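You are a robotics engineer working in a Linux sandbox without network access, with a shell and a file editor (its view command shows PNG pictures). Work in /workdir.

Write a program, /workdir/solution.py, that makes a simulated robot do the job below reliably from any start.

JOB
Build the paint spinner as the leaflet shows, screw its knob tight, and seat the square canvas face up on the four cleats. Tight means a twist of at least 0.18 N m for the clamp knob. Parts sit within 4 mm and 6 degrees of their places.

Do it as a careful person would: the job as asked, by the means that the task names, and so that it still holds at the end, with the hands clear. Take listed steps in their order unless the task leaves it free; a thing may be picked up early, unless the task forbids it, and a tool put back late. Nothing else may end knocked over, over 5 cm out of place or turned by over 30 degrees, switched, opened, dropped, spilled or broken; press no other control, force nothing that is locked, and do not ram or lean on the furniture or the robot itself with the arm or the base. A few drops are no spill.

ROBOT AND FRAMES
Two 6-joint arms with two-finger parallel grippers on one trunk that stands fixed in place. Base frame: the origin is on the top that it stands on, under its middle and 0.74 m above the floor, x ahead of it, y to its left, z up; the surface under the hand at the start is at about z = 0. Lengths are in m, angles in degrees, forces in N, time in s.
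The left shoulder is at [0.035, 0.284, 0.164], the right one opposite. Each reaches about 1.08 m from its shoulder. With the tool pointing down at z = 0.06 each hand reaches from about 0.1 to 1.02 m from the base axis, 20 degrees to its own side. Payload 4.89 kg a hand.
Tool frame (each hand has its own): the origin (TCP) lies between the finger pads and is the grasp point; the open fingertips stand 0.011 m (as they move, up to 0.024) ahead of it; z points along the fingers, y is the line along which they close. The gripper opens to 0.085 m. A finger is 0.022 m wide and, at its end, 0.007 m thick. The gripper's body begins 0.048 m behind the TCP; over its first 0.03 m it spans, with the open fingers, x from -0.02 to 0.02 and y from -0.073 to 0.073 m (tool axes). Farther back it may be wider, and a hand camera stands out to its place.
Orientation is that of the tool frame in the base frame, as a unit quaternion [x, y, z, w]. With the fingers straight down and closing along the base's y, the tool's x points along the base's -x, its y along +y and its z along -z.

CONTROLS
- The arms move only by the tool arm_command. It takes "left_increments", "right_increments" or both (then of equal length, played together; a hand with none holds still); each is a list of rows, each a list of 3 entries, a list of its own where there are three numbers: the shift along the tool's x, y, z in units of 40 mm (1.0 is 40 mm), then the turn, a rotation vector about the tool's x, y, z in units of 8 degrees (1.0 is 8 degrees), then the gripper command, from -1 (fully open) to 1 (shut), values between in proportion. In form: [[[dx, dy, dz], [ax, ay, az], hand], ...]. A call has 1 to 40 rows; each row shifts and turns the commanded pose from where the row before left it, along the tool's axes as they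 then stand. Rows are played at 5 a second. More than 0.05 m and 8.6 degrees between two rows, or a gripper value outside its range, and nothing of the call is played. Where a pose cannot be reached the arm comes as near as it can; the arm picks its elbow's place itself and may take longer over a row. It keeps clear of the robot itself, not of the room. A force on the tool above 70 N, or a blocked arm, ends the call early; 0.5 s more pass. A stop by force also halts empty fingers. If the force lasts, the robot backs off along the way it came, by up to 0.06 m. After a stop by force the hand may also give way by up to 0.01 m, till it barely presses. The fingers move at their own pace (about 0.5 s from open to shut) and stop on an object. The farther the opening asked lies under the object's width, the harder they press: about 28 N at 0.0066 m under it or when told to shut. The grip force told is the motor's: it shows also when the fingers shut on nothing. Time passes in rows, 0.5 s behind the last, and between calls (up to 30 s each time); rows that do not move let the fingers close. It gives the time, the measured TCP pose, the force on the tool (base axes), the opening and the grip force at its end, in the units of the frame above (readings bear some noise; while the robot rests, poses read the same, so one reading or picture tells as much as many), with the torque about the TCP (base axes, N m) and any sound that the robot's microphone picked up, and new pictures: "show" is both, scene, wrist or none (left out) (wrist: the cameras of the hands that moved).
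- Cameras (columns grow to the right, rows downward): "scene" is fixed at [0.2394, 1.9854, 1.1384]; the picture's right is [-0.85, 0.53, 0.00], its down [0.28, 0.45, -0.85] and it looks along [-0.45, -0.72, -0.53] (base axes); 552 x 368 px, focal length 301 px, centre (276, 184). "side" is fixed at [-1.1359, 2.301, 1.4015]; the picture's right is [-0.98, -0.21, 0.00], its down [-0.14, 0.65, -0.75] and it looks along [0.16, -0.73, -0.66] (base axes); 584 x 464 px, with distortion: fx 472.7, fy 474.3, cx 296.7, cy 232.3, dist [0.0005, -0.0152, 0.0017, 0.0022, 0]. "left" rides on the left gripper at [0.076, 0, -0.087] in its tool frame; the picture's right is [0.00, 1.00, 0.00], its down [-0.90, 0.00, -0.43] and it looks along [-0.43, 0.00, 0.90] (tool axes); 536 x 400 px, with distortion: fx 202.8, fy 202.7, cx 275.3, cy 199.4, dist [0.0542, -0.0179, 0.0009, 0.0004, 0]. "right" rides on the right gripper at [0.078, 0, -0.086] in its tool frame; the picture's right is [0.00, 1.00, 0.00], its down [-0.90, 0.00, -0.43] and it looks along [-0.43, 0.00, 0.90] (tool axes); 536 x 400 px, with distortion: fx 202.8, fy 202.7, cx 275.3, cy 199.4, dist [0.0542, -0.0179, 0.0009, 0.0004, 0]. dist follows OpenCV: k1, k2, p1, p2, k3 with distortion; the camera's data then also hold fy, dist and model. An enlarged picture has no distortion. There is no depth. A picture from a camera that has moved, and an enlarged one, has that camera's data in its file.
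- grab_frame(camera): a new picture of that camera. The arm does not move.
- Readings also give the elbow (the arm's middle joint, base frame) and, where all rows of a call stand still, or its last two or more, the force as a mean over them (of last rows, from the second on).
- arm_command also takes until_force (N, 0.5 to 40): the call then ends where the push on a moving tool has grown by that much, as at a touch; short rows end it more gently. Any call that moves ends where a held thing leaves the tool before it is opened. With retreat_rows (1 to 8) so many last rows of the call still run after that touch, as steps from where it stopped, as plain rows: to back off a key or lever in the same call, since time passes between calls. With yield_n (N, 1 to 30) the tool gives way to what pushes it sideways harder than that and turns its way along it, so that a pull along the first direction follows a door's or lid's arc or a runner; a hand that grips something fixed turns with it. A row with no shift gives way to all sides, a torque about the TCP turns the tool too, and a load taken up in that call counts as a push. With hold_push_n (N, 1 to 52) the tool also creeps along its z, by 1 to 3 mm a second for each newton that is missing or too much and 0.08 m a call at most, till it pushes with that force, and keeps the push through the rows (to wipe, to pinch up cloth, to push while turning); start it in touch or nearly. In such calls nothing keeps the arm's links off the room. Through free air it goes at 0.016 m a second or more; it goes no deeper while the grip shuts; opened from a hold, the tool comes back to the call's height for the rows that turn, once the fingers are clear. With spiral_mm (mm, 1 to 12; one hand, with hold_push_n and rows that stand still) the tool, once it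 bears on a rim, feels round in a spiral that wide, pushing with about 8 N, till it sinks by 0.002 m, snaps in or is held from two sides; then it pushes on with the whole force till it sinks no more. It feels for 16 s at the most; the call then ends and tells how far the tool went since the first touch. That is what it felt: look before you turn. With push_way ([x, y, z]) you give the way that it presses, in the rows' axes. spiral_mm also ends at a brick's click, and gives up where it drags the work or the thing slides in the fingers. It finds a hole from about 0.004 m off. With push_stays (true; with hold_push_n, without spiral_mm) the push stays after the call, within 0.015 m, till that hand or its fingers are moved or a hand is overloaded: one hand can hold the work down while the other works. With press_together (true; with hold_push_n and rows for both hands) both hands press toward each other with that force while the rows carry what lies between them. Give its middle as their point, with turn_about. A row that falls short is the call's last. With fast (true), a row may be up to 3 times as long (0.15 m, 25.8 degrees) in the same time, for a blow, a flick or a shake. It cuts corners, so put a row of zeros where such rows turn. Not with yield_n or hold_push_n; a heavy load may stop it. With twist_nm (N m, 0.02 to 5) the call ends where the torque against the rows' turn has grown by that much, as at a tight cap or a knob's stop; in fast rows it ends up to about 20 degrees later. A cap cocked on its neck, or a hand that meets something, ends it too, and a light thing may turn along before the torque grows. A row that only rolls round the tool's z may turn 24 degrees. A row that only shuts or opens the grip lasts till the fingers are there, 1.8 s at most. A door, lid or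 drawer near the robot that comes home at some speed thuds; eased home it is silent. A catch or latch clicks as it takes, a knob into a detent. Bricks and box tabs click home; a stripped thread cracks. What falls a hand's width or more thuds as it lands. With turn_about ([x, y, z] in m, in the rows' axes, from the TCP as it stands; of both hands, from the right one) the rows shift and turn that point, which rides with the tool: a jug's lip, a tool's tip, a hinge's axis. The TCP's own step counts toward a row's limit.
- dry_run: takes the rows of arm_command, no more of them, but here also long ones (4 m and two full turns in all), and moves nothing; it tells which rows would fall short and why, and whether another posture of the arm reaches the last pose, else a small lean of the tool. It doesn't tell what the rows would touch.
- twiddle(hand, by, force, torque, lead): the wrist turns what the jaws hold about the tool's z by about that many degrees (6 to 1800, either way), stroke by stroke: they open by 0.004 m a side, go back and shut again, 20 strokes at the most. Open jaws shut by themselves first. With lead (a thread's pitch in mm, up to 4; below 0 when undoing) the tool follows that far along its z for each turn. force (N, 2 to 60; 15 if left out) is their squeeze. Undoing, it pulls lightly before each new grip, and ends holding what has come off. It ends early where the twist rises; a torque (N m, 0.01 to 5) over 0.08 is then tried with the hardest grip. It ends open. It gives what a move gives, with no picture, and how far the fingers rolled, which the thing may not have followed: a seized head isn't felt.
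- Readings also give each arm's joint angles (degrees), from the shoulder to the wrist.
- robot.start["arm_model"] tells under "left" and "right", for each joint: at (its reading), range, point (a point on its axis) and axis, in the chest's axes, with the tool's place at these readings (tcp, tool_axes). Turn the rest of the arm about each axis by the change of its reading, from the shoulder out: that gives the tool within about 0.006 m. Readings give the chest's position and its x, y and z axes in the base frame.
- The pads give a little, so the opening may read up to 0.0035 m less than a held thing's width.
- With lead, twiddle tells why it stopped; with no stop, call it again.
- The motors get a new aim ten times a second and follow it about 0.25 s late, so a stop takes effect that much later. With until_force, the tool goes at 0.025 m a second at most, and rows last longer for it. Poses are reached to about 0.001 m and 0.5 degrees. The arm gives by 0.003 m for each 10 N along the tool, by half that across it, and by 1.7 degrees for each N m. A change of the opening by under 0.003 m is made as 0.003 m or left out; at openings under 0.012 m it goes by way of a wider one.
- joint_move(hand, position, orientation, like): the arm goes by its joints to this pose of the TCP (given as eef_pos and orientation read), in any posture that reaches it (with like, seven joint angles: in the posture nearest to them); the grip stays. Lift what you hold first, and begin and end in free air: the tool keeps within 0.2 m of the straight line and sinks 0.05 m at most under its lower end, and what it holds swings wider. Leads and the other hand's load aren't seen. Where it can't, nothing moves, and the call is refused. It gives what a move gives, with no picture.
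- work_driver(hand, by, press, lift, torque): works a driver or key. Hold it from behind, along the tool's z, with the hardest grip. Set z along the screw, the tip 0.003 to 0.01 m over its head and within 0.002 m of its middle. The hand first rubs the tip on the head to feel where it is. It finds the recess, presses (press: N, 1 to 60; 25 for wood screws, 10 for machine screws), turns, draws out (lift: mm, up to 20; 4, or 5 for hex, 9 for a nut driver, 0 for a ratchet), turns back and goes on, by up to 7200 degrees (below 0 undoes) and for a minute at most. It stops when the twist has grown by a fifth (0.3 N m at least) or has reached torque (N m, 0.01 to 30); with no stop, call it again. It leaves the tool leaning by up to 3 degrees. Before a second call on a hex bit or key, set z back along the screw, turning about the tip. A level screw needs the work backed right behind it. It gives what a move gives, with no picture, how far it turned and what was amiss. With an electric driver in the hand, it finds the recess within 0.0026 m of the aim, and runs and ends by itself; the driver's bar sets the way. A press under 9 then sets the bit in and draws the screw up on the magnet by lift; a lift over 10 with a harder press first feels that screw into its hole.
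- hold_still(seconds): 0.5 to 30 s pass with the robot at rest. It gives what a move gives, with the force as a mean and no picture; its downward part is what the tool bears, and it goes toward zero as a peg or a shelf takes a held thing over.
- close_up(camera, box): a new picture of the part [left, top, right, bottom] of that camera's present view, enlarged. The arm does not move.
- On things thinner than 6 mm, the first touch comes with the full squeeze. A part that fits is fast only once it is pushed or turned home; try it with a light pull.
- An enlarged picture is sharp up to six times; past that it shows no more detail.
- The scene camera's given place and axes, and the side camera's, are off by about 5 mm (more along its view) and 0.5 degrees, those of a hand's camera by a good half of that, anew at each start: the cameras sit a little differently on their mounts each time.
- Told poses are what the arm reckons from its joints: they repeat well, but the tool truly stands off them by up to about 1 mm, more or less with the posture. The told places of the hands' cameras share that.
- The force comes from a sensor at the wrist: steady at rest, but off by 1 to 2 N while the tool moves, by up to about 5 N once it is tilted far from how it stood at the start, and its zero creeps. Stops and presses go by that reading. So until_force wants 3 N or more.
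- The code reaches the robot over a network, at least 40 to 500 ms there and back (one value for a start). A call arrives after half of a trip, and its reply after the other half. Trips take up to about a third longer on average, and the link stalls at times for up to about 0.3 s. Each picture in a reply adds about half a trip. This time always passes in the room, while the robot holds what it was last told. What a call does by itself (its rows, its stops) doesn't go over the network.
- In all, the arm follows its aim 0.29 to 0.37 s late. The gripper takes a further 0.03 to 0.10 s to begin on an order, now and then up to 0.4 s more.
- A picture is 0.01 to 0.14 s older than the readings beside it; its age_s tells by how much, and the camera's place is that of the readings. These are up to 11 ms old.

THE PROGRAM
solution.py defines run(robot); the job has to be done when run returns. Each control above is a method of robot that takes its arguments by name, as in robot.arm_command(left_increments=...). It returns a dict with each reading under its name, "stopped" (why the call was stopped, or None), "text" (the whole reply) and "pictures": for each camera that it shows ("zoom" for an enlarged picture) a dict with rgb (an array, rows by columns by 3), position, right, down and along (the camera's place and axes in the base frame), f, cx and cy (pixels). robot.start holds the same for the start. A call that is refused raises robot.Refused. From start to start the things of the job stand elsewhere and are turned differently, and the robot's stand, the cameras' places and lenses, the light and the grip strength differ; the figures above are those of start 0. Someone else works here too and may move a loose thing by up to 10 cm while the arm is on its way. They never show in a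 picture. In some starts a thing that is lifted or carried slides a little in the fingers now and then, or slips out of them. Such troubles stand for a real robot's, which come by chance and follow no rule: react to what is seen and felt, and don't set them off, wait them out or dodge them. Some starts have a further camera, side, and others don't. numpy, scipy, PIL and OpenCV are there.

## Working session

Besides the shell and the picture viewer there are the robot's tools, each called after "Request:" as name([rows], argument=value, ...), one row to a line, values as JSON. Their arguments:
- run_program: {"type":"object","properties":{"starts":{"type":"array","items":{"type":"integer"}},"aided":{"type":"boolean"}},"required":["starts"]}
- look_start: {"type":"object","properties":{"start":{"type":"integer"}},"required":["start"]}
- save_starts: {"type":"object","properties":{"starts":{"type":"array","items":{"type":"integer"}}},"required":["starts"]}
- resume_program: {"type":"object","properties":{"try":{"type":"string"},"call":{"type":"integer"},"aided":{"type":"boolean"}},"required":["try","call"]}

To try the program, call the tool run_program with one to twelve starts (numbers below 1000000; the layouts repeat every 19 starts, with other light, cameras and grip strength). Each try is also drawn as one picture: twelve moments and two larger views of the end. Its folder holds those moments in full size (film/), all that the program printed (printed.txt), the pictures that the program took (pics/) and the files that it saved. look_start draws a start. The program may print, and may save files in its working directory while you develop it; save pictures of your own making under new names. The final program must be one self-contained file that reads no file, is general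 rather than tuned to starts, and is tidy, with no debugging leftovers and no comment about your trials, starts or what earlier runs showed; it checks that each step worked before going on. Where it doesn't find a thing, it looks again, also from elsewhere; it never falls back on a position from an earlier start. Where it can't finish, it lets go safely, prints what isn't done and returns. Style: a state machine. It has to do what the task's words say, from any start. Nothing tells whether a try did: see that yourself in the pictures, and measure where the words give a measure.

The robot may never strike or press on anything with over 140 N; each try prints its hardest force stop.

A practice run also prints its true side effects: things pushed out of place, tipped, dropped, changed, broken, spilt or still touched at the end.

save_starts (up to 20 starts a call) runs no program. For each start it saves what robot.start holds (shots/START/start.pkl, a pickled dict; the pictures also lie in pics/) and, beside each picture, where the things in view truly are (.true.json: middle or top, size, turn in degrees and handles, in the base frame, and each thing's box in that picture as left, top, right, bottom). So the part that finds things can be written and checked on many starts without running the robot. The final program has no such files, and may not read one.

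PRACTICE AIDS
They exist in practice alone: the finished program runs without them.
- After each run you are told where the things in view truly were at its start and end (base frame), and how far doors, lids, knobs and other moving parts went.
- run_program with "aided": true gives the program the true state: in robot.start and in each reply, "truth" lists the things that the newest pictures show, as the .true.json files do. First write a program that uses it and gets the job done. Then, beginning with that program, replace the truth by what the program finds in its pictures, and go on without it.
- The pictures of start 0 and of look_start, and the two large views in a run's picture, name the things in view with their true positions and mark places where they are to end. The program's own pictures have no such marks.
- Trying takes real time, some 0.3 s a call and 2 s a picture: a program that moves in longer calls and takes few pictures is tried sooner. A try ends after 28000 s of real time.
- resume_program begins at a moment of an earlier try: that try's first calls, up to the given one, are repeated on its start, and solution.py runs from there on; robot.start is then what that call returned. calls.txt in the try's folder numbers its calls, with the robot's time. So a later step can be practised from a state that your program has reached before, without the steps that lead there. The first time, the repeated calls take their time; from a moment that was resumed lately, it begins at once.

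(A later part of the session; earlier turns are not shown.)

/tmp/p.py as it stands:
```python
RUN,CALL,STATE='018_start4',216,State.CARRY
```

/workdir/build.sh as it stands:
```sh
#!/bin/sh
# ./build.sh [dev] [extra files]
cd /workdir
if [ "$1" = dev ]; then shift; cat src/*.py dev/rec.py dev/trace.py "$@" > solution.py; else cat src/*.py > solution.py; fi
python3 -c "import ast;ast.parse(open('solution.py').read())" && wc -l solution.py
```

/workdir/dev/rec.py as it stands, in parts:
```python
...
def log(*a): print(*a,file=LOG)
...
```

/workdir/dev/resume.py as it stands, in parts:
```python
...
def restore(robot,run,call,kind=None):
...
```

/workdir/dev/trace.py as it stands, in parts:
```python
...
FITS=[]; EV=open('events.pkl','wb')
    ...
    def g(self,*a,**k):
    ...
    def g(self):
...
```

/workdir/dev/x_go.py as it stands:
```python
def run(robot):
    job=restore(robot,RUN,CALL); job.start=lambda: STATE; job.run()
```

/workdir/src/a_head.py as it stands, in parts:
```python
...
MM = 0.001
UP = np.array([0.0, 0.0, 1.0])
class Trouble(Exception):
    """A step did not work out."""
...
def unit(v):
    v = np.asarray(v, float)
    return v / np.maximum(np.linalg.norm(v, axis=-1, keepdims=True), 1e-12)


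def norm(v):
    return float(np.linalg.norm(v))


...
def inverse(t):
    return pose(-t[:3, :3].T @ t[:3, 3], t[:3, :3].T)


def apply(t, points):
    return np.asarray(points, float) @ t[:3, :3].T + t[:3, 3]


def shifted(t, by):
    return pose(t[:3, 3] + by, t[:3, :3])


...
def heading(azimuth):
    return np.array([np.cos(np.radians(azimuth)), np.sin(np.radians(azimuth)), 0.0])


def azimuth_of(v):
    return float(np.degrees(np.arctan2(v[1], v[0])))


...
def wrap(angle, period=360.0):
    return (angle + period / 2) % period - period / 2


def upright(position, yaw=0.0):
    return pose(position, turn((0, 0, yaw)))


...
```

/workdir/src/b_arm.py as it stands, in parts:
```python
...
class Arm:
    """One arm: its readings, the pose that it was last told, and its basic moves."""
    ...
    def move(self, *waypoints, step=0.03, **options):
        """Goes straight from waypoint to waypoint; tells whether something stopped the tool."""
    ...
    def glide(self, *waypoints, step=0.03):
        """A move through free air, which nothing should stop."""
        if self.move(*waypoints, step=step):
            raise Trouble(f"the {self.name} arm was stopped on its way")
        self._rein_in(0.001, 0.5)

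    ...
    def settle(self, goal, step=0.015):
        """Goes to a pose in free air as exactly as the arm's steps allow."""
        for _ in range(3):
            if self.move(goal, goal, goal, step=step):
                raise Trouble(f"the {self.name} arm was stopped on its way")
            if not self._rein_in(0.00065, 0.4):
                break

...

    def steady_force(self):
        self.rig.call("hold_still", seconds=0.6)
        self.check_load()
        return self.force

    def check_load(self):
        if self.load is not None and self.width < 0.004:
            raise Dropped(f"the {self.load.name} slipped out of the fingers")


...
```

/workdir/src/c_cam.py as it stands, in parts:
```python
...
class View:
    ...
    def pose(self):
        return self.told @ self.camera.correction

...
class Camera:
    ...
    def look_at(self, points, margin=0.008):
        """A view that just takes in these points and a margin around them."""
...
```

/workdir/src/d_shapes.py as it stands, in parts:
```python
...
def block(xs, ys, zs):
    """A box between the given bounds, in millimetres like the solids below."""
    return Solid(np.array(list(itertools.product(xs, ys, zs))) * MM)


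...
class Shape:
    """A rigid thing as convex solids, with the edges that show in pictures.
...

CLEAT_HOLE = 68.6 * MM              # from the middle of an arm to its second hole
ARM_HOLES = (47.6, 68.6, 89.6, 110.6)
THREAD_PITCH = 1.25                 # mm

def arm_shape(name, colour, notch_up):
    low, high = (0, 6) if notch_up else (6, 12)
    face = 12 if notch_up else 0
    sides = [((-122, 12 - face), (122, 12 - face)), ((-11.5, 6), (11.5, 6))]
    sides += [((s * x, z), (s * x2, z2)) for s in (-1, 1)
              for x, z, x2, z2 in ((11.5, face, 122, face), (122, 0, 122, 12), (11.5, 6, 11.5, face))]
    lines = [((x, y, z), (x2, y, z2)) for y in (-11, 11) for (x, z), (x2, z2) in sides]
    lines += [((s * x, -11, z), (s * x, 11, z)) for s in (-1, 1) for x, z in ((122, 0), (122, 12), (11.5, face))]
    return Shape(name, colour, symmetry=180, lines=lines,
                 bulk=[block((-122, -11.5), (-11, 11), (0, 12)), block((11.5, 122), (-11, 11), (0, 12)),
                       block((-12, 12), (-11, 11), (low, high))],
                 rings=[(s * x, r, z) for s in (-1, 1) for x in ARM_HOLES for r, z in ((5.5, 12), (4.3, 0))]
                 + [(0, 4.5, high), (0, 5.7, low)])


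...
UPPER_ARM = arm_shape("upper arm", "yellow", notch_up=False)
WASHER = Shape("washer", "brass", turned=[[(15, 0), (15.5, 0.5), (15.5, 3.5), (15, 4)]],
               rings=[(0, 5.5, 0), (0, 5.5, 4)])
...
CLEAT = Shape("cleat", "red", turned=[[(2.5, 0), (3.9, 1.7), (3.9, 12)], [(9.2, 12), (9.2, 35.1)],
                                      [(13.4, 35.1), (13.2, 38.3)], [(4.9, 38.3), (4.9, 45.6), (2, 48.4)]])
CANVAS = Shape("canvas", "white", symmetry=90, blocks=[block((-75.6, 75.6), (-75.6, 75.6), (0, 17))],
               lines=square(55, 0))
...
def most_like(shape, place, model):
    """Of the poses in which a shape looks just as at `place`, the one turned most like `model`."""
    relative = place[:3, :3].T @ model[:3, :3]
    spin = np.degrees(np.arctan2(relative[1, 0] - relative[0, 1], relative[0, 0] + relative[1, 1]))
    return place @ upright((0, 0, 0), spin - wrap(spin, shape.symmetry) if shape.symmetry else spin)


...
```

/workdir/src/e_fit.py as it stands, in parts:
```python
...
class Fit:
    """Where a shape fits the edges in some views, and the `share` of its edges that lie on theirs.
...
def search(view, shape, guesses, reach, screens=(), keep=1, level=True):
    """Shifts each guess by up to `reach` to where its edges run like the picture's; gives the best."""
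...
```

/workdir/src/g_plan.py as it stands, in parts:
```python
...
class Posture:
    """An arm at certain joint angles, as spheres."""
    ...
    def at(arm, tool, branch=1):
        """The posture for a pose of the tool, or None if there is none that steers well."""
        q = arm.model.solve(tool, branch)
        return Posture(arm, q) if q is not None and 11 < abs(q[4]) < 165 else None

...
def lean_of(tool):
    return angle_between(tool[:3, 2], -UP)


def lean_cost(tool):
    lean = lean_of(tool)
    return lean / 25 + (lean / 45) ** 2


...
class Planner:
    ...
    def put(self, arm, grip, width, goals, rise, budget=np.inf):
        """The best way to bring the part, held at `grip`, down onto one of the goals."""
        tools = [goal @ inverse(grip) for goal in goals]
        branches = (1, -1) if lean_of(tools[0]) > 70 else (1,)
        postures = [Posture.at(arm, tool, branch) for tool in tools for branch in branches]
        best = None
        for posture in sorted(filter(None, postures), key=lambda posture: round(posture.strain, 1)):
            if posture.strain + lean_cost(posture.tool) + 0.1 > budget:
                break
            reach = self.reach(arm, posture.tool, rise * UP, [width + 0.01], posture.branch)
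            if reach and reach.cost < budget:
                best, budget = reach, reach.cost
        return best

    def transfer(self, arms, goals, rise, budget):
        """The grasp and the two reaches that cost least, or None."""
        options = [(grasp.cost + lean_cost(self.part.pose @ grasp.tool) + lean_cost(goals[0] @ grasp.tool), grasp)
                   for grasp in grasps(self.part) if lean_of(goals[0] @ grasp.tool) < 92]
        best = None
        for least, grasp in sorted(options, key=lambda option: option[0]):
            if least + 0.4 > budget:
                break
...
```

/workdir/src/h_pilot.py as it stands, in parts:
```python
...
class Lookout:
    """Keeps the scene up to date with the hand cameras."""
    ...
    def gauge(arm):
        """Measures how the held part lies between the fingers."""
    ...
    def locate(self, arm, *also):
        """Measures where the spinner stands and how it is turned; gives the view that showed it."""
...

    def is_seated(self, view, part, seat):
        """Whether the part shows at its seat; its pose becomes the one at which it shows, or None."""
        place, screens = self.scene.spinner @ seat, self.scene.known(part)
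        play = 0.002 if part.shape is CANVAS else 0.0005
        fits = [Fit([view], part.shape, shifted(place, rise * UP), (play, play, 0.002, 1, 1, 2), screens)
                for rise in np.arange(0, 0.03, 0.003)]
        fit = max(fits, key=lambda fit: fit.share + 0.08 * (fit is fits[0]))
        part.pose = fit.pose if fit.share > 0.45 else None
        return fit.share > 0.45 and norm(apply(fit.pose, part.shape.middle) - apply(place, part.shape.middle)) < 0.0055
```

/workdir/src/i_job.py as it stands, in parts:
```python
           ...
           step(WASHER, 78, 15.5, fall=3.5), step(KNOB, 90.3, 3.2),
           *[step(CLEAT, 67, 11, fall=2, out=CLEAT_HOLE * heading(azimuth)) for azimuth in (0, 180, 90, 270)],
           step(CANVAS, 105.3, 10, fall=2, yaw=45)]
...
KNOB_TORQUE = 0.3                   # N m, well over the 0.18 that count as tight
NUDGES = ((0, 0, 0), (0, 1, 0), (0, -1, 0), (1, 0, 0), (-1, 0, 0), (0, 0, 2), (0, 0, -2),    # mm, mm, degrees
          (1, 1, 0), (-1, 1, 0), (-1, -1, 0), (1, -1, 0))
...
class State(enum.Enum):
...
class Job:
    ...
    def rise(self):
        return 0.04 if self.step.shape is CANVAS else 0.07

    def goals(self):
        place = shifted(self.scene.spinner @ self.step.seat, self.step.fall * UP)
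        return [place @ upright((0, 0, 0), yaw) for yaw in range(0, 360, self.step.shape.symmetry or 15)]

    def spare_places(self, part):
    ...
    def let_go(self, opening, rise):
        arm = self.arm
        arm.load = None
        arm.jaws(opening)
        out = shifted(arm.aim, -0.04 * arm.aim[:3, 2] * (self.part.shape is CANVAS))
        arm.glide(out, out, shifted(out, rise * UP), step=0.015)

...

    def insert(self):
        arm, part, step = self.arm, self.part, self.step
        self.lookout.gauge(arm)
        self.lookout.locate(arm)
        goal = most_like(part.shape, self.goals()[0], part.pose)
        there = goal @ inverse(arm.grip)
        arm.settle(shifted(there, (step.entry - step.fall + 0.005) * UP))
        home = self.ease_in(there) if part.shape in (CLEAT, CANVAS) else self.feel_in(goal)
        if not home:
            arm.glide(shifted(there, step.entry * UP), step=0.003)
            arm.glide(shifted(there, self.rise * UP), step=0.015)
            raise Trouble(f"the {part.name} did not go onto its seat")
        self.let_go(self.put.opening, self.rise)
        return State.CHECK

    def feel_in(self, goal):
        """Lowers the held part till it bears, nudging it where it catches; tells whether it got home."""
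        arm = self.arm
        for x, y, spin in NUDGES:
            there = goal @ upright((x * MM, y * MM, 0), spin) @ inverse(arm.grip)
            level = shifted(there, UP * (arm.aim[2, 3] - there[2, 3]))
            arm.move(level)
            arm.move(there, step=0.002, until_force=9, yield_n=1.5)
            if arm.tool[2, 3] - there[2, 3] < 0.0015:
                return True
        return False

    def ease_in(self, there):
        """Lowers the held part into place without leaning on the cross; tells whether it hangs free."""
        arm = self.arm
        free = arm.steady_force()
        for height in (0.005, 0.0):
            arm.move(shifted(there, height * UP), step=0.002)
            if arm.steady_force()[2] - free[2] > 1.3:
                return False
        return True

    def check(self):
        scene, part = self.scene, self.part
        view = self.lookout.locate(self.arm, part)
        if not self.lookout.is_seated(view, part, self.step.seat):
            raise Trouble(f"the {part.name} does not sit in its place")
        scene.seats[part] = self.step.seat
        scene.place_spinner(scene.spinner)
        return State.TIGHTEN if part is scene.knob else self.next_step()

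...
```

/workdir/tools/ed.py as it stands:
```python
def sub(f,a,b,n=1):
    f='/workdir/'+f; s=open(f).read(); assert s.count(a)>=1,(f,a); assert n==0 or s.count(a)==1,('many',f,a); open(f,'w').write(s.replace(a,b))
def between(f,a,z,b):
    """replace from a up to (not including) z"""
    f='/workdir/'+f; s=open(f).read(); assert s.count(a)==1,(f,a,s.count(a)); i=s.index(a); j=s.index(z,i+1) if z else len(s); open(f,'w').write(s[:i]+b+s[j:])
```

```bash
cd /workdir; head -40 runs/021_start4/log.txt | cut -c1-200; sed -n 138,152p runs/018_start4/log.txt | cut -c1-200
```

```text
  #1 hold_st right {'seconds': 0.5} [0.2847, 0.0041, 0.2006] F [0.2, -0.4, -0.3] w 0.027  
CARRY cleat #217 t637 cpu1
    gauge v0 sh 0.85  cleat [285.8   4.9 174.7] t1 y107 | err [-0.2 -0.1  0.7] t0 y-72.0 d [ 0.6 -0.  -2.3] r [ 0.   0.5 -0. ] w 27.0
INSERT cleat #219 t638 cpu1
    gauge v1 sh 0.86  cleat [287.4   5.1 172.4] t0 y107 | err [-0.6  0.1  0.4] t1 y-72.0 d [-0.1 -0.2  0.4] r [-0.2 -0.1  0. ] w 27.0
    locate v2 sh 0.68  hub [321.1  65.8  72.7] t0 y62 | err [ 1.1  0.8 -0.3] t0 y151.0 
  #224 hold_st right {'seconds': 0.6} [0.2868, 0.0048, 0.1422] F [0.5, -0.1, -0.4] w 0.027  
  #226 hold_st right {'seconds': 0.6} [0.2868, 0.0041, 0.1352] F [-1.3, -2.9, 3.0] w 0.027  
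TROUBLE insert the cleat did not go onto its seat
RECOVER cleat #228 t650 cpu1
  #229 hold_st right {'seconds': 1.0} [0.287, 0.0052, 0.1981] F [-0.2, -0.3, -0.7] w 0.027  
CARRY cleat #229 t651 cpu1
    gauge v3 sh 0.85  cleat [288.6   5.4 171.9] t0 y107 | err [-0.4  0.4 -0.1] t1 y-72.0 d [-0.1 -0.3 -0. ] r [ 0.1  0.1 -0. ] w 27.0
INSERT cleat #231 t652 cpu1
    gauge v4 sh 0.86  cleat [288.6   5.4 171.9] t0 y107 | err [-0.4  0.4 -0.1] t1 y-72.0 d [ 0.  0. -0.] r [-0.  0. -0.] w 27.0
    locate v5 sh 0.68  hub [320.9  66.4  72.7] t0 y62 | err [ 0.9  1.4 -0.3] t0 y151.0 
  #235 hold_st right {'seconds': 0.6} [0.2874, 0.0053, 0.1428] F [0.0, -0.2, -0.3] w 0.027  
  #237 hold_st right {'seconds': 0.6} [0.2873, 0.0047, 0.1348] F [-2.2, -4.3, 4.2] w 0.027  
TROUBLE insert the cleat did not go onto its seat
RECOVER cleat #239 t662 cpu2
  #240 hold_st right {'seconds': 1.0} [0.287, 0.0056, 0.1978] F [0.1, 0.0, -1.0] w 0.027  
CARRY cleat #240 t664 cpu2
    gauge v6 sh 0.87  cleat [288.5   6.1 172. ] t1 y107 | err [-0.5  0.1  0. ] t1 y-72.0 d [-0.   0.2 -0.5] r [ 0.   0.7 -0. ] w 27.0
INSERT cleat #242 t665 cpu2
    gauge v7 sh 0.86  cleat [288.5   6.2 171.7] t0 y107 | err [-0.5  0.2 -0.3] t1 y-72.0 d [0.1 0.1 0.2] r [ 0.2 -0.2 -0. ] w 27.0
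    locate v8 sh 0.68  hub [320.8  66.2  72.7] t0 y62 | err [ 0.8  1.2 -0.3] t0 y151.0 
  #246 hold_st right {'seconds': 0.6} [0.2872, 0.0055, 0.1419] F [0.5, 0.0, -1.0] w 0.027  
  #248 hold_st right {'seconds': 0.6} [0.2874, 0.0055, 0.1344] F [-0.5, -1.2, 3.3] w 0.027  
TROUBLE insert the cleat did not go onto its seat
RECOVER cleat #250 t674 cpu2
  #251 hold_st right {'seconds': 1.0} [0.2874, 0.0053, 0.1979] F [0.0, -0.1, -1.2] w 0.027  
CARRY cleat #251 t676 cpu2
    gauge v9 sh 0.86  cleat [288.6   6.  172.1] t0 y107 | err [-0.4  0.   0.1] t0 y-72.0 d [ 0.4  0.1 -0.1] r [-0.1  0.4  0. ] w 27.0
INSERT cleat #253 t677 cpu2
    gauge v10 sh 0.85  cleat [288.7   6.  172.2] t0 y107 | err [-1.3  0.   0.2] t1 y-72.0 d [ 0.  -0.1 -0.2] r [-0. -0.  0.] w 27.0
    locate v11 sh 0.67  hub [320.8  66.3  72.7] t0 y62 | err [ 0.8  0.3 -0.3] t0 y151.0 
  #257 hold_st right {'seconds': 0.6} [0.2874, 0.0054, 0.1418] F [-0.1, 0.5, 0.2] w 0.027  
  #259 hold_st right {'seconds': 0.6} [0.2874, 0.0055, 0.1343] F [-0.3, -0.7, 3.8] w 0.027  
TROUBLE insert the cleat did not go onto its seat
RECOVER cleat #261 t687 cpu2
PLAN cleat #206 t607 cpu27
    plan right  cost 0.3+0.0 lean 0/0 w 27 [ -4.  -9. 145. 136.  90.  90.] [ 46.   5. 119. 124.  90.  27.]
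APPROACH cleat #206 t607 cpu28
    inspect v57 sh 0.89 True cleat [ 375.6 -306.6   33.1] t0 y-6 | err [0.6 1.4 0.1] t0 y175.0 
GRASP cleat #210 t619 cpu28
  #212 arm_com right {'until_force': 5} [0.3752, -0.3059, 0.059] F [-0.3, 0.4, 0.3] w 0.0448  
  #214 arm_com right {'until_force': 12} [0.3748, -0.3059, 0.1112] F [-0.3, -0.2, -0.7] w 0.027  
CARRY cleat #214 t629 cpu28
    gauge v58 sh 0.84  cleat [ 375.1 -307.7   83. ] t0 y-6 | err [ 0.1  0.3 -2. ] t0 y175.0 d [-1.1  0.1  2.1] r [-0.2  0.3  0. ] w 27.0
INSERT cleat #216 t636 cpu28
    gauge v59 sh 0.84  cleat [287.2   5.5 173. ] t0 y107 | err [ 1.2  0.5 -1. ] t0 y-72.0 d [-0.9 -0.2 -0.3] r [ 0.1  0.4 -0. ] w 27.0
    locate v60 sh 0.67  hub [321.   65.9  72.7] t0 y62 | err [ 1.   0.9 -0.3] t0 y151.0 
TROUBLE insert the cleat did not go onto its seat
RECOVER cleat #227 t650 cpu29
CARRY cleat #228 t652 cpu29
```

```bash
cd /workdir; cat > dev/x_noise.py <<'EOF'
def run(robot):
    job=restore(robot,RUN,CALL); arm=job.arm
    for sec in (0.5,1.0,2.0,4.0):
        o=[]
        for k in range(12):
            job.rig.robot.hold_still  
            r=robot.hold_still(seconds=sec); o.append(r['right_contact_force']+r['right_ft_torque'])
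        o=np.array(o); log('hold',sec,o.mean(0),o.std(0),np.diff(o,axis=0).std(0))
    for n in (3,6):
        o=[]
        for k in range(12):
            r=robot.arm_command(right_increments=[[[0,0,0.025],[0,0,0],1]]+[[[0,0,0],[0,0,0],1]]*n); o.append(r['right_contact_force']+r['right_ft_torque']+r['right_eef_pos'])
        o=np.array(o); log('step',n,o.mean(0),o.std(0),np.diff(o,axis=0).std(0)); log(np.diff(o[:,8])*1e3)
    log(r['text'])
    for d in (0.01,0.0175):
        o=[]
        for k in range(12):
            r=robot.arm_command(right_increments=[[[0,d,0],[0,0,0],1]]+[[[0,0,0],[0,0,0],1]]*3); o.append(r['right_eef_pos'])
        log(d*40,(np.diff(o,axis=0)*1e3).round(1).tolist())
EOF
echo "RUN,CALL,STATE='018_start4',216,State.CARRY" > /tmp/p.py; ./build.sh dev dev/resume.py /tmp/p.py dev/x_noise.py
```

```text
1938 solution.py
```

Request:
resume_program(try="018_start4", call=216, aided=true)

```text
start 4: the program ran to its end; ended at 840 s after 97 calls; force stops 0; side effects: sp cleat3 is still touched; picture: runs/022_start4/film.png
truly, at the start (base frame, m): spinner foot middle [0.32, 0.065, 0.037], turned -90.0 degrees; thrust bearing middle [0.238, 0.192, 0.014], turned -71.0 degrees; spinner hub middle [0.204, 0.37, 0.039], turned -35.0 degrees; lower arm middle [0.346, 0.432, 0.015], turned 75.0 degrees; upper arm middle [0.445, 0.376, 0.015], turned -86.0 degrees; brass washer middle [0.245, -0.115, 0.019], turned -90.0 degrees; canvas cleat middle [0.461, 0.167, 0.033], turned -105.0 degrees; canvas cleat middle [0.402, -0.254, 0.033], turned 4.0 degrees; canvas cleat middle [0.494, -0.184, 0.033], turned -19.0 degrees; canvas cleat middle [0.375, -0.308, 0.033], turned 175.0 degrees; square canvas middle [0.44, -0.185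, 0.085], turned -90.0 degrees; clamp knob middle [0.206, 0.042, 0.017], turned -63.0 degrees; mailer leaflet middle [0.624, 0.585, 0.133], turned -90.0 degrees; spinner leaflet middle [0.63, 0.065, 0.133], turned -90.0 degrees; spinner board middle [0.355, 0.065, 0.017], turned -90.0 degrees
truly, at the end (base frame, m): spinner foot middle [0.32, 0.065, 0.037], turned -90.0 degrees; thrust bearing middle [0.32, 0.065, 0.038], turned -35.0 degrees; spinner hub middle [0.32, 0.065, 0.073], turned 151.0 degrees; lower arm middle [0.32, 0.065, 0.081], turned 62.0 degrees; upper arm middle [0.321, 0.065, 0.081], turned -28.0 degrees; canvas cleat middle [0.353, 0.125, 0.1], turned 100.0 degrees; canvas cleat middle [0.402, -0.254, 0.033], turned 4.0 degrees; canvas cleat middle [0.494, -0.184, 0.033], turned -19.0 degrees; canvas cleat middle [0.283, 0.017, 0.151], turned -73.0 degrees; square canvas middle [0.44, -0.185, 0.085], turned -90.0 degrees; clamp knob middle [0.32, 0.065, 0.099], turned -146.0 degrees; spinner board middle [0.355, 0.065, 0.017], turned -90.0 degrees; spinner leaflet middle [0.63, 0.065, 0.133], turned -90.0 degrees
```

```bash
cd /workdir; cat runs/022*/log.txt | cut -c1-330
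```

```text
  #1 hold_st right {'seconds': 0.5} [0.2847, 0.0041, 0.2006] F [0.2, 0.0, 0.0] w 0.027  
hold 0.5 [-0.0583 -0.2667 -0.225   0.0775 -0.0192 -0.01  ] [0.1441 0.1106 0.0924 0.0159 0.0236 0.0041] [0.2124 0.1595 0.09   0.0257 0.0354 0.0074]
hold 1.0 [ 0.     -0.225  -0.2667  0.0708 -0.0108 -0.0092] [0.1915 0.1588 0.1599 0.025  0.024  0.0028] [0.2328 0.2638 0.1676 0.0408 0.026  0.0043]
hold 2.0 [-0.0333 -0.3083 -0.25    0.085  -0.0167 -0.0092] [0.1546 0.1801 0.2021 0.0253 0.0213 0.0028] [0.18   0.27   0.3466 0.0368 0.0238 0.0043]
hold 4.0 [ 0.1333 -0.3083 -0.3167  0.0892 -0.0008 -0.0042] [0.2211 0.2361 0.1624 0.0364 0.0304 0.0049] [0.3045 0.3497 0.2101 0.0496 0.0374 0.0079]
step 3 [-0.1167 -0.1    -0.3     0.03   -0.0275  0.0067  0.2845  0.005   0.1949] [0.3891 0.1155 0.2769 0.0238 0.0546 0.0111 0.0001 0.0003 0.0037] [0.5279 0.1749 0.3343 0.0268 0.0792 0.009  0.0002 0.0003 0.0001]
[-0.9 -1.  -1.2 -1.  -1.1 -1.1 -1.  -1.2 -0.9 -1.1 -1.2]
step 6 [-0.125  -0.1667 -0.7083  0.0333 -0.0225  0.01    0.2846  0.005   0.183 ] [0.2046 0.2953 0.1605 0.045  0.0265 0.01   0.0001 0.0001 0.0033] [0.2412 0.2733 0.2275 0.0414 0.0328 0.01   0.0002 0.0002 0.0003]
[-1.3 -0.9  0.  -1.2 -1.  -0.9 -1.  -1.2 -1.2 -1.1 -0.8]
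time_s: 802.2
left_eef_pos: [0.3647, 0.4154, 0.5234]
left_orientation: [-0.088, 0.996, -0.003, 0.0]
left_contact_force: [-0.2, -0.2, -1.4]
left_mean force: [-0.29, -0.19, -1.36]
left_ft_torque: [0.03, -0.03, -0.03]
left_width: 0.0372
left_grasp_force: 0.1
left_joint angles: [-25.4, -22.0, 0.0, 80.0, 58.0, 89.7, -15.3]
left_elbow: [-0.081, 0.3449, 0.558]
right_eef_pos: [0.2846, 0.0049, 0.1775]
right_orientation: [-0.168, 0.986, 0.0, 0.003]
right_contact_force: [-0.3, -0.7, -0.6]
right_mean force: [-0.16, -0.56, -0.24]
right_ft_torque: [0.11, -0.05, 0.01]
right_width: 0.027
right_grasp_force: 37.8
right_joint angles: [46.1, 1.1, 0.0, 114.6, 115.8, 90.3, 26.8]
right_elbow: [0.06, -0.409, 0.5889]
right joints allow a turn about the tool's z of: [140.0, -200.0]
chest position: [-0.0001, 0.0001, 0.1641]
chest axes: [[1.0, 0.0, 0.0], [0.0, 1.0, 0.0], [0.0, 0.0, 1.0]]
head pan, tilt: [8.7, 61.8]
0.4 [[0.0, 0.0, 0.0], [-0.1, 1.0, -0.2], [0.1, -0.1, 0.0], [0.0, 0.0, 0.0], [-0.3, 1.0, 0.2], [0.0, 0.0, 0.0], [0.0, 1.0, -0.5], [0.0, 0.0, 0.0], [0.0, 0.0, 0.0], [-1.3, 1.0, 0.1], [0.0, 0.0, 0.0]]
0.7000000000000001 [[-0.3, 1.0, 0.0], [0.0, 0.0, 0.0], [0.0, 1.1, -0.2], [-0.3, 1.0, 0.1], [0.0, 0.0, 0.0], [-1.1, 0.8, 0.0], [-0.1, 1.1, -0.3], [0.0, 0.0, 0.0], [0.1, 0.7, 0.2], [-0.5, 1.2, 0.8], [0.0, 0.0, 0.0]]
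```

```bash
cd /workdir; cat > /tmp/e.py <<'EOF'
from ed import *
sub('src/d_shapes.py','''CLEAT_HOLE = 68.6 * MM              # from the middle of an arm to its second hole
ARM_HOLES = (47.6, 68.6, 89.6, 110.6)
''','''ARM_HOLES = (48, 69, 90, 111)       # mm from the middle of an arm; the cleats go into the second
HOLE_RINGS = ((5.6, 12), (4.25, 10.7), (4.25, 0))
''')
sub('src/d_shapes.py','for r, z in ((5.5, 12), (4.3, 0))]','for r, z in HOLE_RINGS]')
sub('src/d_shapes.py','[(0, 4.5, high), (0, 5.7, low)]','[(0, 4.4, high), (0, 5.7, low)]')
sub('src/d_shapes.py','''WASHER = Shape("washer"''','''HOLE = Shape("hole", bulk=[block((-6, 6), (-6, 6), (10, 10.6))], rings=[(0, r, z) for r, z in HOLE_RINGS[:2]])
WASHER = Shape("washer"''')
between('src/b_arm.py','    def steady_force(self):','    def check_load','''    def feel(self, goal):
        """Takes one small step and gives the force that bears on the tool once it rests."""
        self.move(*[goal] * 5)
        return np.array(self.rig.readings.get(f"{self.name}_mean force", self.force))

''')
sub('src/g_plan.py','''        tools = [goal @ inverse(grip) for goal in goals]
        branches = (1, -1) if lean_of(tools[0]) > 70 else (1,)
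        postures = [Posture.at(arm, tool, branch) for tool in tools for branch in branches]
        best = None
        for posture in sorted(filter(None, postures), key=lambda posture: round(posture.strain, 1)):
            if posture.strain + lean_cost(posture.tool) + 0.1 > budget:
                break
            reach = self.reach(arm, posture.tool, rise * UP, [width + 0.01], posture.branch)
            if reach and reach.cost < budget:
                best, budget = reach, reach.cost
        return best
''','''        tools = [goal @ inverse(grip) for goal in goals]
        branches = (1, -1) if lean_of(tools[0]) > 70 else (1,)
        options = [(self.skew_cost(goal, tool), Posture.at(arm, tool, branch))
                   for goal, tool in zip(goals, tools) for branch in branches if self.skew_cost(goal, tool) < budget]
        best = None
        for skew, posture in sorted((o for o in options if o[1]), key=lambda o: round(o[0] + o[1].strain, 1)):
            if skew + posture.strain + lean_cost(posture.tool) + 0.1 > budget:
                break
            reach = self.reach(arm, posture.tool, rise * UP, [width + 0.01], posture.branch)
            if reach and skew + reach.cost < budget:
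                budget = skew + reach.cost
                best = reach._replace(cost=budget)
        return best

    def skew_cost(self, goal, tool):
        """A cleat is aimed best with the fingers closing along the cross's arm, which swings aside but cannot slide."""
        askew = abs(wrap(azimuth_of(goal[:3, 3] - self.scene.spinner[:3, 3]) - azimuth_of(tool[:3, 1]), 180))
        return max(askew - 8, 0) / 15 if self.part.shape is CLEAT else 0.0
''')
sub('src/h_pilot.py','''    def is_seated(self''','''    def find_hole(self, arm, goal):
        """The goal of a cleat, moved to just where its hole shows."""
        place = upright(np.r_[goal[:2, 3], self.scene.lower.pose[2, 3]])
        view = arm.camera.look_at(apply(place, HOLE.middle), 0.012)
        fit = Fit([view], HOLE, search(view, HOLE, [place], 0.004, [arm.load])[0], (0.002, 0.002, 0, 0, 0, 0), [arm.load])
        return shifted(goal, fit.pose[:3, 3] - place[:3, 3]) if fit.share > 0.4 else goal

    def is_seated(self''')
sub('src/i_job.py','out=CLEAT_HOLE * heading(azimuth)','out=ARM_HOLES[1] * MM * heading(azimuth)')
sub('src/i_job.py','''        return 0.04 if self.step.shape is CANVAS else 0.07

    def goals(self):
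        place = shifted(self.scene.spinner @ self.step.seat, self.step.fall * UP)
        return [place @ upright((0, 0, 0), yaw) for yaw in range(0, 360, self.step.shape.symmetry or 15)]
''','''        return {CANVAS: 0.04, CLEAT: 0.032}.get(self.step.shape, 0.07)

    def goals(self):
        """The poses in which the part may be let go; a cleat may take any free hole."""
        return [self.scene.spinner @ step.seat @ upright(step.fall * UP, yaw) for step in self.steps
                if step.shape is self.step.shape for yaw in range(0, 360, step.shape.symmetry or 15)]
''')
between('src/i_job.py','    def insert(self):','    def feel_in','''    def insert(self):
        arm, part = self.arm, self.part
        self.lookout.locate(arm)
        self.lookout.gauge(arm)
        alike = [step for step in self.steps if step.shape is part.shape]
        self.steps[:len(alike)] = sorted(alike, key=lambda step: norm((self.scene.spinner @ step.seat - part.pose)[:2, 3]))
        step, goal = self.step, most_like(part.shape, self.goals()[0], part.pose)
        if part.shape is CLEAT:
            goal = self.lookout.find_hole(arm, goal)
            goal = shifted(goal, OUTWARD_BIAS * unit((goal - self.scene.spinner)[:3, 3] * (1, 1, 0)))
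        there = goal @ inverse(arm.grip)
        arm.settle(shifted(there, (step.entry - step.fall + 0.003) * UP))
        home = self.ease_in(there) if part.shape in (CLEAT, CANVAS) else self.feel_in(goal)
        if not home:
            arm.glide(shifted(arm.aim, step.entry * UP), step=0.002)
            arm.glide(shifted(there, self.rise * UP), step=0.015)
            raise Trouble(f"the {part.name} did not go onto its seat")
        self.let_go(self.put.opening, 0.07)
        return State.CHECK

''')
between('src/i_job.py','    def ease_in(self','    def check(self','''    def ease_in(self, there):
        """Lowers the held part bit by bit, giving way to the springy cross; tells whether it got home."""
        arm = self.arm
        free, push = arm.feel(arm.aim), np.zeros(3)
        for _ in range(30):
            height = arm.tool[2, 3] - there[2, 3]
            if norm(push[:2]) > 0.7:
                shift = 0.8 * MM * unit(push * (1, 1, 0))
            elif push[2] > 1.6 or height < 0.5 * MM:
                return push[2] < 1.6
            else:
                shift = -MM * UP
            push = arm.feel(shifted(arm.aim, shift)) - free
        return False

''')
sub('src/i_job.py','''NUDGES = (''','''OUTWARD_BIAS = 0.3 * MM             # a hole that is pressed on tips outward, so its pin is aimed that way
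NUDGES = (''')
s=open('/workdir/dev/trace.py').read()
s+='''_feel=Arm.feel
def feel(self,goal):
    f=_feel(self,goal); log('      feel',(self.tool[:3,3]*1e3).round(1),f); return f
Arm.feel=feel
_fh=Lookout.find_hole
def find_hole(self,arm,goal):
    TAG[0]='hole'; del FITS[:]; g=_fh(self,arm,goal); log('    hole v%d'%(NV[0]-1),'sh %.2f'%max(FITS),(g[:3,3]*1e3).round(1),'moved',((g-goal)[:2,3]*1e3).round(1),'out',unit((goal-self.scene.spinner)[:2,3]).round(2)); return g
Lookout.find_hole=find_hole
'''
open('/workdir/dev/trace.py','w').write(s)
EOF
PYTHONPATH=tools python3 /tmp/e.py; ./build.sh dev dev/resume.py /tmp/p.py dev/x_go.py
```

```text
1956 solution.py
```

Request:
resume_program(try="018_start4", call=216, aided=true)

```text
start 4: the program ran to its end; ended at 836 s after 121 calls; force stops 0; side effects: sp canvas is still touched; picture: runs/023_start4/film.png
truly, at the start (base frame, m): spinner foot middle [0.32, 0.065, 0.037], turned -90.0 degrees; thrust bearing middle [0.238, 0.192, 0.014], turned -71.0 degrees; spinner hub middle [0.204, 0.37, 0.039], turned -35.0 degrees; lower arm middle [0.346, 0.432, 0.015], turned 75.0 degrees; upper arm middle [0.445, 0.376, 0.015], turned -86.0 degrees; brass washer middle [0.245, -0.115, 0.019], turned -90.0 degrees; canvas cleat middle [0.461, 0.167, 0.033], turned -105.0 degrees; canvas cleat middle [0.402, -0.254, 0.033], turned 4.0 degrees; canvas cleat middle [0.494, -0.184, 0.033], turned -19.0 degrees; canvas cleat middle [0.375, -0.308, 0.033], turned 175.0 degrees; square canvas middle [0.44, -0.185, 0.085], turned -90.0 degrees; clamp knob middle [0.206, 0.042, 0.017], turned -63.0 degrees; mailer leaflet middle [0.624, 0.585, 0.133], turned -90.0 degrees; spinner leaflet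 middle [0.63, 0.065, 0.133], turned -90.0 degrees; spinner board middle [0.355, 0.065, 0.017], turned -90.0 degrees
truly, at the end (base frame, m): spinner foot middle [0.32, 0.065, 0.037], turned -90.0 degrees; thrust bearing middle [0.32, 0.065, 0.038], turned -35.0 degrees; spinner hub middle [0.32, 0.065, 0.073], turned 149.0 degrees; lower arm middle [0.32, 0.064, 0.081], turned 60.0 degrees; upper arm middle [0.32, 0.065, 0.081], turned -30.0 degrees; brass washer middle [0.321, 0.064, 0.089], turned -132.0 degrees; canvas cleat middle [0.354, 0.125, 0.1], turned 98.0 degrees; canvas cleat middle [0.285, 0.004, 0.1], turned -26.0 degrees; canvas cleat middle [0.381, 0.03, 0.1], turned -102.0 degrees; canvas cleat middle [0.26, 0.1, 0.1], turned -28.0 degrees; square canvas middle [0.449, -0.184, 0.14], turned -90.0 degrees; clamp knob middle [0.32, 0.065, 0.099], turned -147.0 degrees; spinner leaflet middle [0.63, 0.065, 0.133], turned -90.0 degrees; spinner board middle [0.355, 0.065, 0.017], turned -90.0 degrees
APPROACH: the canvas lies otherwise than it seemed to
APPROACH: the canvas lies otherwise than it seemed to
CARRY: the canvas does not lie in the fingers as it should
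CARRY: the canvas does not lie in the fingers as it should
CARRY: the canvas does not lie in the fingers as it should
CARRY: the canvas does not lie in the fingers as it should
CARRY: the canvas does not lie in the fingers as it should
CARRY: the canvas does not lie in the fingers as it should
CARRY: the canvas does not lie in the fingers as it should
CARRY: the canvas does not lie in the fingers as it should
CARRY: the canvas does not lie in the fingers as it should
Not done: canvas
```

```bash
cd /workdir; cat runs/023*/log.txt | cut -c1-200 | head -170
```

```text
  #1 hold_st right {'seconds': 0.5} [0.2847, 0.0041, 0.2006] F [0.2, 0.0, 0.0] w 0.027  
CARRY cleat #217 t637 cpu1
    gauge v0 sh 0.86  cleat [285.8   4.9 174.7] t1 y107 | err [-0.2 -0.1  0.7] t0 y-72.0 d [ 0.6 -0.  -2.2] r [ 0.1  0.5 -0. ] w 27.0
INSERT cleat #219 t640 cpu1
    locate v1 sh 0.70  hub [321.1  65.9  72.7] t0 y62 | err [ 1.1  0.9 -0.3] t0 y151.0 
    gauge v2 sh 0.90  cleat [259.3  98.5 135.2] t1 y152 | err [ 0.3 -0.5  0.2] t1 y-27.0 d [-0.2 -0.8  0.1] r [ 0.1 -0.3 -0. ] w 27.0
    hole v3 sh 0.88 [260.5  98.3  78. ] moved [ 0.3 -0.2] out [-0.88  0.47]
      feel [259.   97.3 140.4] [ 0.29  0.   -0.71]
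      feel [259.3  97.3 139.5] [ 0.08  0.07 -0.89]
      feel [259.1  97.3 138.3] [ 0.26 -0.15 -0.51]
      feel [259.3  97.2 137.3] [ 0.12 -0.31 -0.22]
      feel [259.3  97.1 136.1] [ 0.1  -0.12 -0.3 ]
      feel [259.1  97.2 135.2] [-0.22  0.18 -0.09]
      feel [259.2  97.2 134.2] [-0.36  0.1  -0.34]
      feel [259.3  97.1 133.3] [-0.31  0.39 -0.34]
      feel [259.   98.1 133.1] [ 0.47 -0.43 -0.18]
      feel [259.2  98.1 132.2] [ 0.05 -0.39 -0.11]
      feel [259.1  97.9 130.9] [-0.06 -0.05 -0.11]
      feel [259.   98.2 130. ] [-0.03 -0.52  0.12]
      feel [259.2  97.9 128.8] [ 0.25 -0.08  0.13]
      feel [259.2  97.9 128.8] [0.31 0.09 0.14]
      feel [259.1  98.1 127.9] [ 0.26  0.07 -0.03]
CHECK cleat #241 t674 cpu1
    locate v4 sh 0.69  hub [320.6  66.1  72.7] t0 y60 | err [ 0.6  1.1 -0.3] t0 y149.0 
    is_seated v4 sh 0.80 True cleat [260.6 100.4 100. ] t0 y60 | err [0.6 0.4 0. ] t0 y-28.0 
PLAN cleat #242 t674 cpu2
    plan right  cost 1.8+1.0 lean 19/19 w 27 [   5.   17.  114.  117.   76. -136.] [ 38.   8. 124. 151.  85. -15.]
APPROACH cleat #242 t674 cpu3
    inspect v5 sh 0.80 True cleat [ 495.6 -183.8   33.2] t0 y-4 | err [1.6 0.2 0.2] t0 y-19.0 
GRASP cleat #245 t685 cpu4
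  #248 arm_com right {'until_force': 5} [0.5005, -0.187, 0.0583] F [0.3, -1.0, -0.7] w 0.0452  
  #250 arm_com right {'until_force': 12} [0.5004, -0.1868, 0.1096] F [-0.3, -0.3, -1.3] w 0.027  
CARRY cleat #250 t696 cpu4
    gauge v6 sh 0.70  cleat [ 495.1 -181.7   82.7] t1 y-4 | err [ 0.1  1.3 -1.3] t1 y-19.0 d [-0.9 -1.4  2. ] r [-1.   0.4  0.4] w 27.0
INSERT cleat #252 t705 cpu4
    locate v7 sh 0.75  hub [320.7  65.6  72.7] t0 y60 | err [ 0.7  0.6 -0.3] t0 y149.0 
    gauge v8 sh 0.67  cleat [381.3  32.9 133.7] t0 y-89 | err [ 1.3  1.9 -1.3] t0 y-104.0 d [-1.   0.8  0.7] r [-0.3  0.1  0.1] w 27.0
    hole v9 sh 0.87 [381.1  31.3  78. ] moved [ 0.5 -0.2] out [ 0.87 -0.49]
      feel [375.8  23.6 141. ] [-0.76  0.4  -0.68]
      feel [375.7  24.6 140. ] [-0.63 -0.15 -1.02]
      feel [375.7  24.6 140. ] [-0.64 -0.25 -1.04]
      feel [375.8  24.6 138.8] [-0.77 -0.12 -0.95]
      feel [375.7  24.6 138. ] [-0.92 -0.11 -0.81]
      feel [375.6  24.7 136.8] [-0.89 -0.1  -0.67]
      feel [375.7  24.6 135.8] [-0.79  0.09 -0.71]
      feel [376.7  24.8 134.5] [-0.64  0.25 -0.74]
      feel [376.8  24.8 133.6] [-0.69  0.6  -0.85]
      feel [376.7  24.7 132.4] [-0.62  0.51 -0.89]
      feel [376.5  24.9 131.4] [-0.41  0.27 -0.72]
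      feel [376.7  24.9 130.4] [-0.32  0.3  -0.82]
      feel [376.7  25.  130.4] [-0.27  0.35 -0.86]
      feel [376.6  24.8 129.2] [-0.22  0.33 -0.96]
CHECK cleat #274 t738 cpu4
    locate v10 sh 0.76  hub [320.7  65.7  72.7] t0 y60 | err [ 0.7  0.7 -0.3] t0 y149.0 
    is_seated v10 sh 0.80 True cleat [381.5  31.3  99.8] t0 y60 | err [ 0.5  0.3 -0.2] t0 y-102.0 
PLAN cleat #275 t738 cpu5
    plan left  cost 2.7+1.7 lean 30/29 w 27 [ 61.  42.  87. 146. 115.  53.] [ 49.  -0. 140. 169.  97.  12.]
APPROACH cleat #275 t738 cpu6
    inspect v11 sh 0.82 True cleat [ 400.7 -253.3   33.2] t0 y1 | err [-1.3  0.7  0.2] t0 y4.0 
GRASP cleat #279 t755 cpu7
  #282 arm_com left {'until_force': 5} [0.3938, -0.2534, 0.0592] F [-0.4, 0.0, -1.8] w 0.0452  
  #284 arm_com left {'until_force': 12} [0.3935, -0.2533, 0.1088] F [-0.7, 0.2, -3.0] w 0.0262  
CARRY cleat #284 t766 cpu7
    gauge v12 sh 0.69  cleat [ 403.  -253.2   81.1] t0 y1 | err [ 1.   0.8 -0.9] t0 y4.0 d [-1.5  0.2  2.5] r [-0.   0.1  0. ] w 26.2
INSERT cleat #286 t771 cpu7
    locate v13 sh 0.74  hub [320.5  64.9  72.7] t0 y60 | err [ 0.5 -0.1 -0.3] t0 y149.0 
    gauge v14 sh 0.69  cleat [286.    4.4 133.5] t1 y-29 | err [ 1.  -0.6 -1.5] t0 y-26.0 d [-0.3 -0.9  0.4] r [-0.1  0.4  0.1] w 26.2
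    hole v15 sh 0.77 [286.2   4.3  78. ] moved [-0.  -0.7] out [-0.5  -0.87]
      feel [277.7  10.1 141.8] [-0.62 -0.14 -1.71]
      feel [277.6  10.  141. ] [-0.65  0.22 -1.77]
      feel [277.8   9.3 139.7] [-0.24  0.1  -2.13]
      feel [277.6   9.3 138.7] [-0.54  0.3  -2.1 ]
      feel [277.5   9.3 137.7] [-0.71  0.46 -1.95]
      feel [277.6   9.3 136.7] [-0.86  0.35 -2.14]
      feel [277.5   9.2 135.4] [-0.78  0.2  -2.08]
      feel [277.5   9.3 134.2] [-0.34  0.29 -1.77]
      feel [277.6   9.2 133.3] [-0.54  0.03 -2.27]
      feel [277.6   9.3 132.3] [-0.43 -0.24 -2.17]
      feel [277.7   9.2 131. ] [-0.58 -0.36 -2.23]
      feel [277.7   9.2 131. ] [-0.66 -0.4  -2.31]
      feel [277.6   9.3 129.3] [-0.84 -0.03 -2.16]
CHECK cleat #306 t801 cpu7
    locate v16 sh 0.75  hub [320.1  64.7  72.7] t0 y60 | err [ 0.1 -0.3 -0.3] t0 y149.0 
    is_seated v16 sh 0.76 True cleat [285.4   4.1  99.8] t0 y60 | err [ 0.4  0.1 -0.2] t0 y-26.0 
PLAN canvas #307 t801 cpu8
    plan left  cost 0.3+8.0 lean 0/90 w 17 [ 47.  33.  74. 107.  91. -43.] [ 52.  62.  50.  22. 112. -90.]
APPROACH canvas #307 t801 cpu8
    inspect v17 sh 0.83 True canvas [ 439.2 -173.2   82.5] t90 y-90 | err [-0.8 11.8 -2.5] t90 y-90.0 
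TROUBLE approach the canvas lies otherwise than it seemed to
RECOVER canvas #310 t807 cpu8
PLAN canvas #310 t807 cpu8
    plan left  cost 0.4+8.0 lean 2/90 w 17 [ 47.  33.  73. 104.  91. -44.] [ 52.  62.  50.  22. 112. -90.]
APPROACH canvas #310 t807 cpu8
    inspect v18 sh 0.83 True canvas [ 439.5 -161.8   82.6] t90 y-90 | err [-0.5 23.2 -2.4] t90 y-90.0 
TROUBLE approach the canvas lies otherwise than it seemed to
RECOVER canvas #313 t809 cpu8
PLAN canvas #313 t809 cpu8
    plan left  cost 0.4+8.0 lean 3/90 w 17 [ 46.  33.  74. 104.  92. -44.] [ 52.  62.  50.  22. 112. -90.]
APPROACH canvas #313 t809 cpu8
    inspect v19 sh 0.74 True canvas [ 440.1 -163.8   83.1] t90 y-90 | err [ 0.1 21.2 -1.9] t90 y-90.0 
GRASP canvas #316 t811 cpu8
  #318 arm_com left {'until_force': 5} [0.4486, -0.1651, 0.163] F [-0.4, 0.4, -0.6] w 0.0365  
  #320 arm_com left {'until_force': 12} [0.4487, -0.1641, 0.2176] F [-0.3, -0.3, -2.5] w 0.0167  
CARRY canvas #320 t821 cpu8
    gauge v20 sh 0.33 EXC canvas [ 443.4 -162.8  137.7] t92 y-90 | err [-4.6 21.2 -2.3] t89 y-90.0 d [0. 0. 0.] r [0. 0. 0.] w 16.7
TROUBLE carry the canvas does not lie in the fingers as it should
RECOVER canvas #321 t821 cpu9
  #322 hold_st right {'seconds': 1.0} [0.365, -0.4128, 0.5243] F [0.7, -0.6, -0.8] w 0.0372  
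CARRY canvas #322 t823 cpu9
    gauge v21 sh 0.33 EXC canvas [ 443.5 -162.9  137.7] t92 y-90 | err [-5.5 21.1 -2.3] t90 y-90.0 d [0. 0. 0.] r [0. 0. 0.] w 16.7
TROUBLE carry the canvas does not lie in the fingers as it should
RECOVER canvas #323 t823 cpu9
  #324 hold_st right {'seconds': 1.0} [0.365, -0.4128, 0.5243] F [0.4, -0.5, -0.5] w 0.0372  
CARRY canvas #324 t824 cpu9
    gauge v22 sh 0.33 EXC canvas [ 443.5 -162.9  137.7] t92 y-90 | err [-5.5 21.1 -2.3] t90 y-90.0 d [0. 0. 0.] r [0. 0. 0.] w 16.7
TROUBLE carry the canvas does not lie in the fingers as it should
RECOVER canvas #325 t824 cpu9
  #326 hold_st right {'seconds': 1.0} [0.365, -0.4128, 0.5243] F [0.6, -0.5, -0.2] w 0.0372  
CARRY canvas #326 t826 cpu9
    gauge v23 sh 0.33 EXC canvas [ 443.5 -162.9  137.7] t92 y-90 | err [-5.5 21.1 -2.3] t90 y-90.0 d [0. 0. 0.] r [0. 0. 0.] w 16.7
TROUBLE carry the canvas does not lie in the fingers as it should
RECOVER canvas #327 t826 cpu9
  #328 hold_st right {'seconds': 1.0} [0.365, -0.4128, 0.5243] F [0.6, -0.4, -0.6] w 0.0372  
CARRY canvas #328 t828 cpu9
    gauge v24 sh 0.33 EXC canvas [ 443.5 -162.9  137.7] t92 y-90 | err [-5.5 21.1 -2.3] t90 y-90.0 d [0. 0. 0.] r [0. 0. 0.] w 16.7
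TROUBLE carry the canvas does not lie in the fingers as it should
RECOVER canvas #329 t828 cpu9
  #330 hold_st right {'seconds': 1.0} [0.365, -0.4128, 0.5243] F [0.8, -0.3, -0.5] w 0.0372  
CARRY canvas #330 t830 cpu9
    gauge v25 sh 0.33 EXC canvas [ 443.5 -162.9  137.7] t92 y-90 | err [-5.5 21.1 -2.3] t90 y-90.0 d [0. 0. 0.] r [0. 0. 0.] w 16.7
TROUBLE carry the canvas does not lie in the fingers as it should
RECOVER canvas #331 t830 cpu9
  #332 hold_st right {'seconds': 1.0} [0.365, -0.4128, 0.5243] F [0.5, -0.3, -0.6] w 0.0372  
CARRY canvas #332 t832 cpu9
    gauge v26 sh 0.33 EXC canvas [ 443.5 -162.9  137.7] t92 y-90 | err [-5.5 21.1 -2.3] t90 y-90.0 d [0. 0. 0.] r [0. 0. 0.] w 16.7
TROUBLE carry the canvas does not lie in the fingers as it should
RECOVER canvas #333 t832 cpu9
  #334 hold_st right {'seconds': 1.0} [0.365, -0.4128, 0.5243] F [0.8, -0.4, -0.5] w 0.0372  
CARRY canvas #334 t834 cpu9
    gauge v27 sh 0.33 EXC canvas [ 443.5 -162.9  137.7] t92 y-90 | err [-5.5 21.1 -2.3] t90 y-90.0 d [0. 0. 0.] r [0. 0. 0.] w 16.7
TROUBLE carry the canvas does not lie in the fingers as it should
RECOVER canvas #335 t834 cpu9
  #336 hold_st right {'seconds': 1.0} [0.365, -0.4128, 0.5243] F [0.5, -0.7, -0.8] w 0.0372  
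CARRY canvas #336 t836 cpu9
    gauge v28 sh 0.33 EXC canvas [ 443.5 -162.9  137.7] t92 y-90 | err [-5.5 21.1 -2.3] t90 y-90.0 d [0. 0. 0.] r [0. 0. 0.] w 16.7
TROUBLE carry the canvas does not lie in the fingers as it should
GIVE_UP canvas #337 t836 cpu9
```

```bash
cd /workdir; python3 dev/show.py 23_4:17,18,19,20,8,14 3x520
```

```text
(no output)
```

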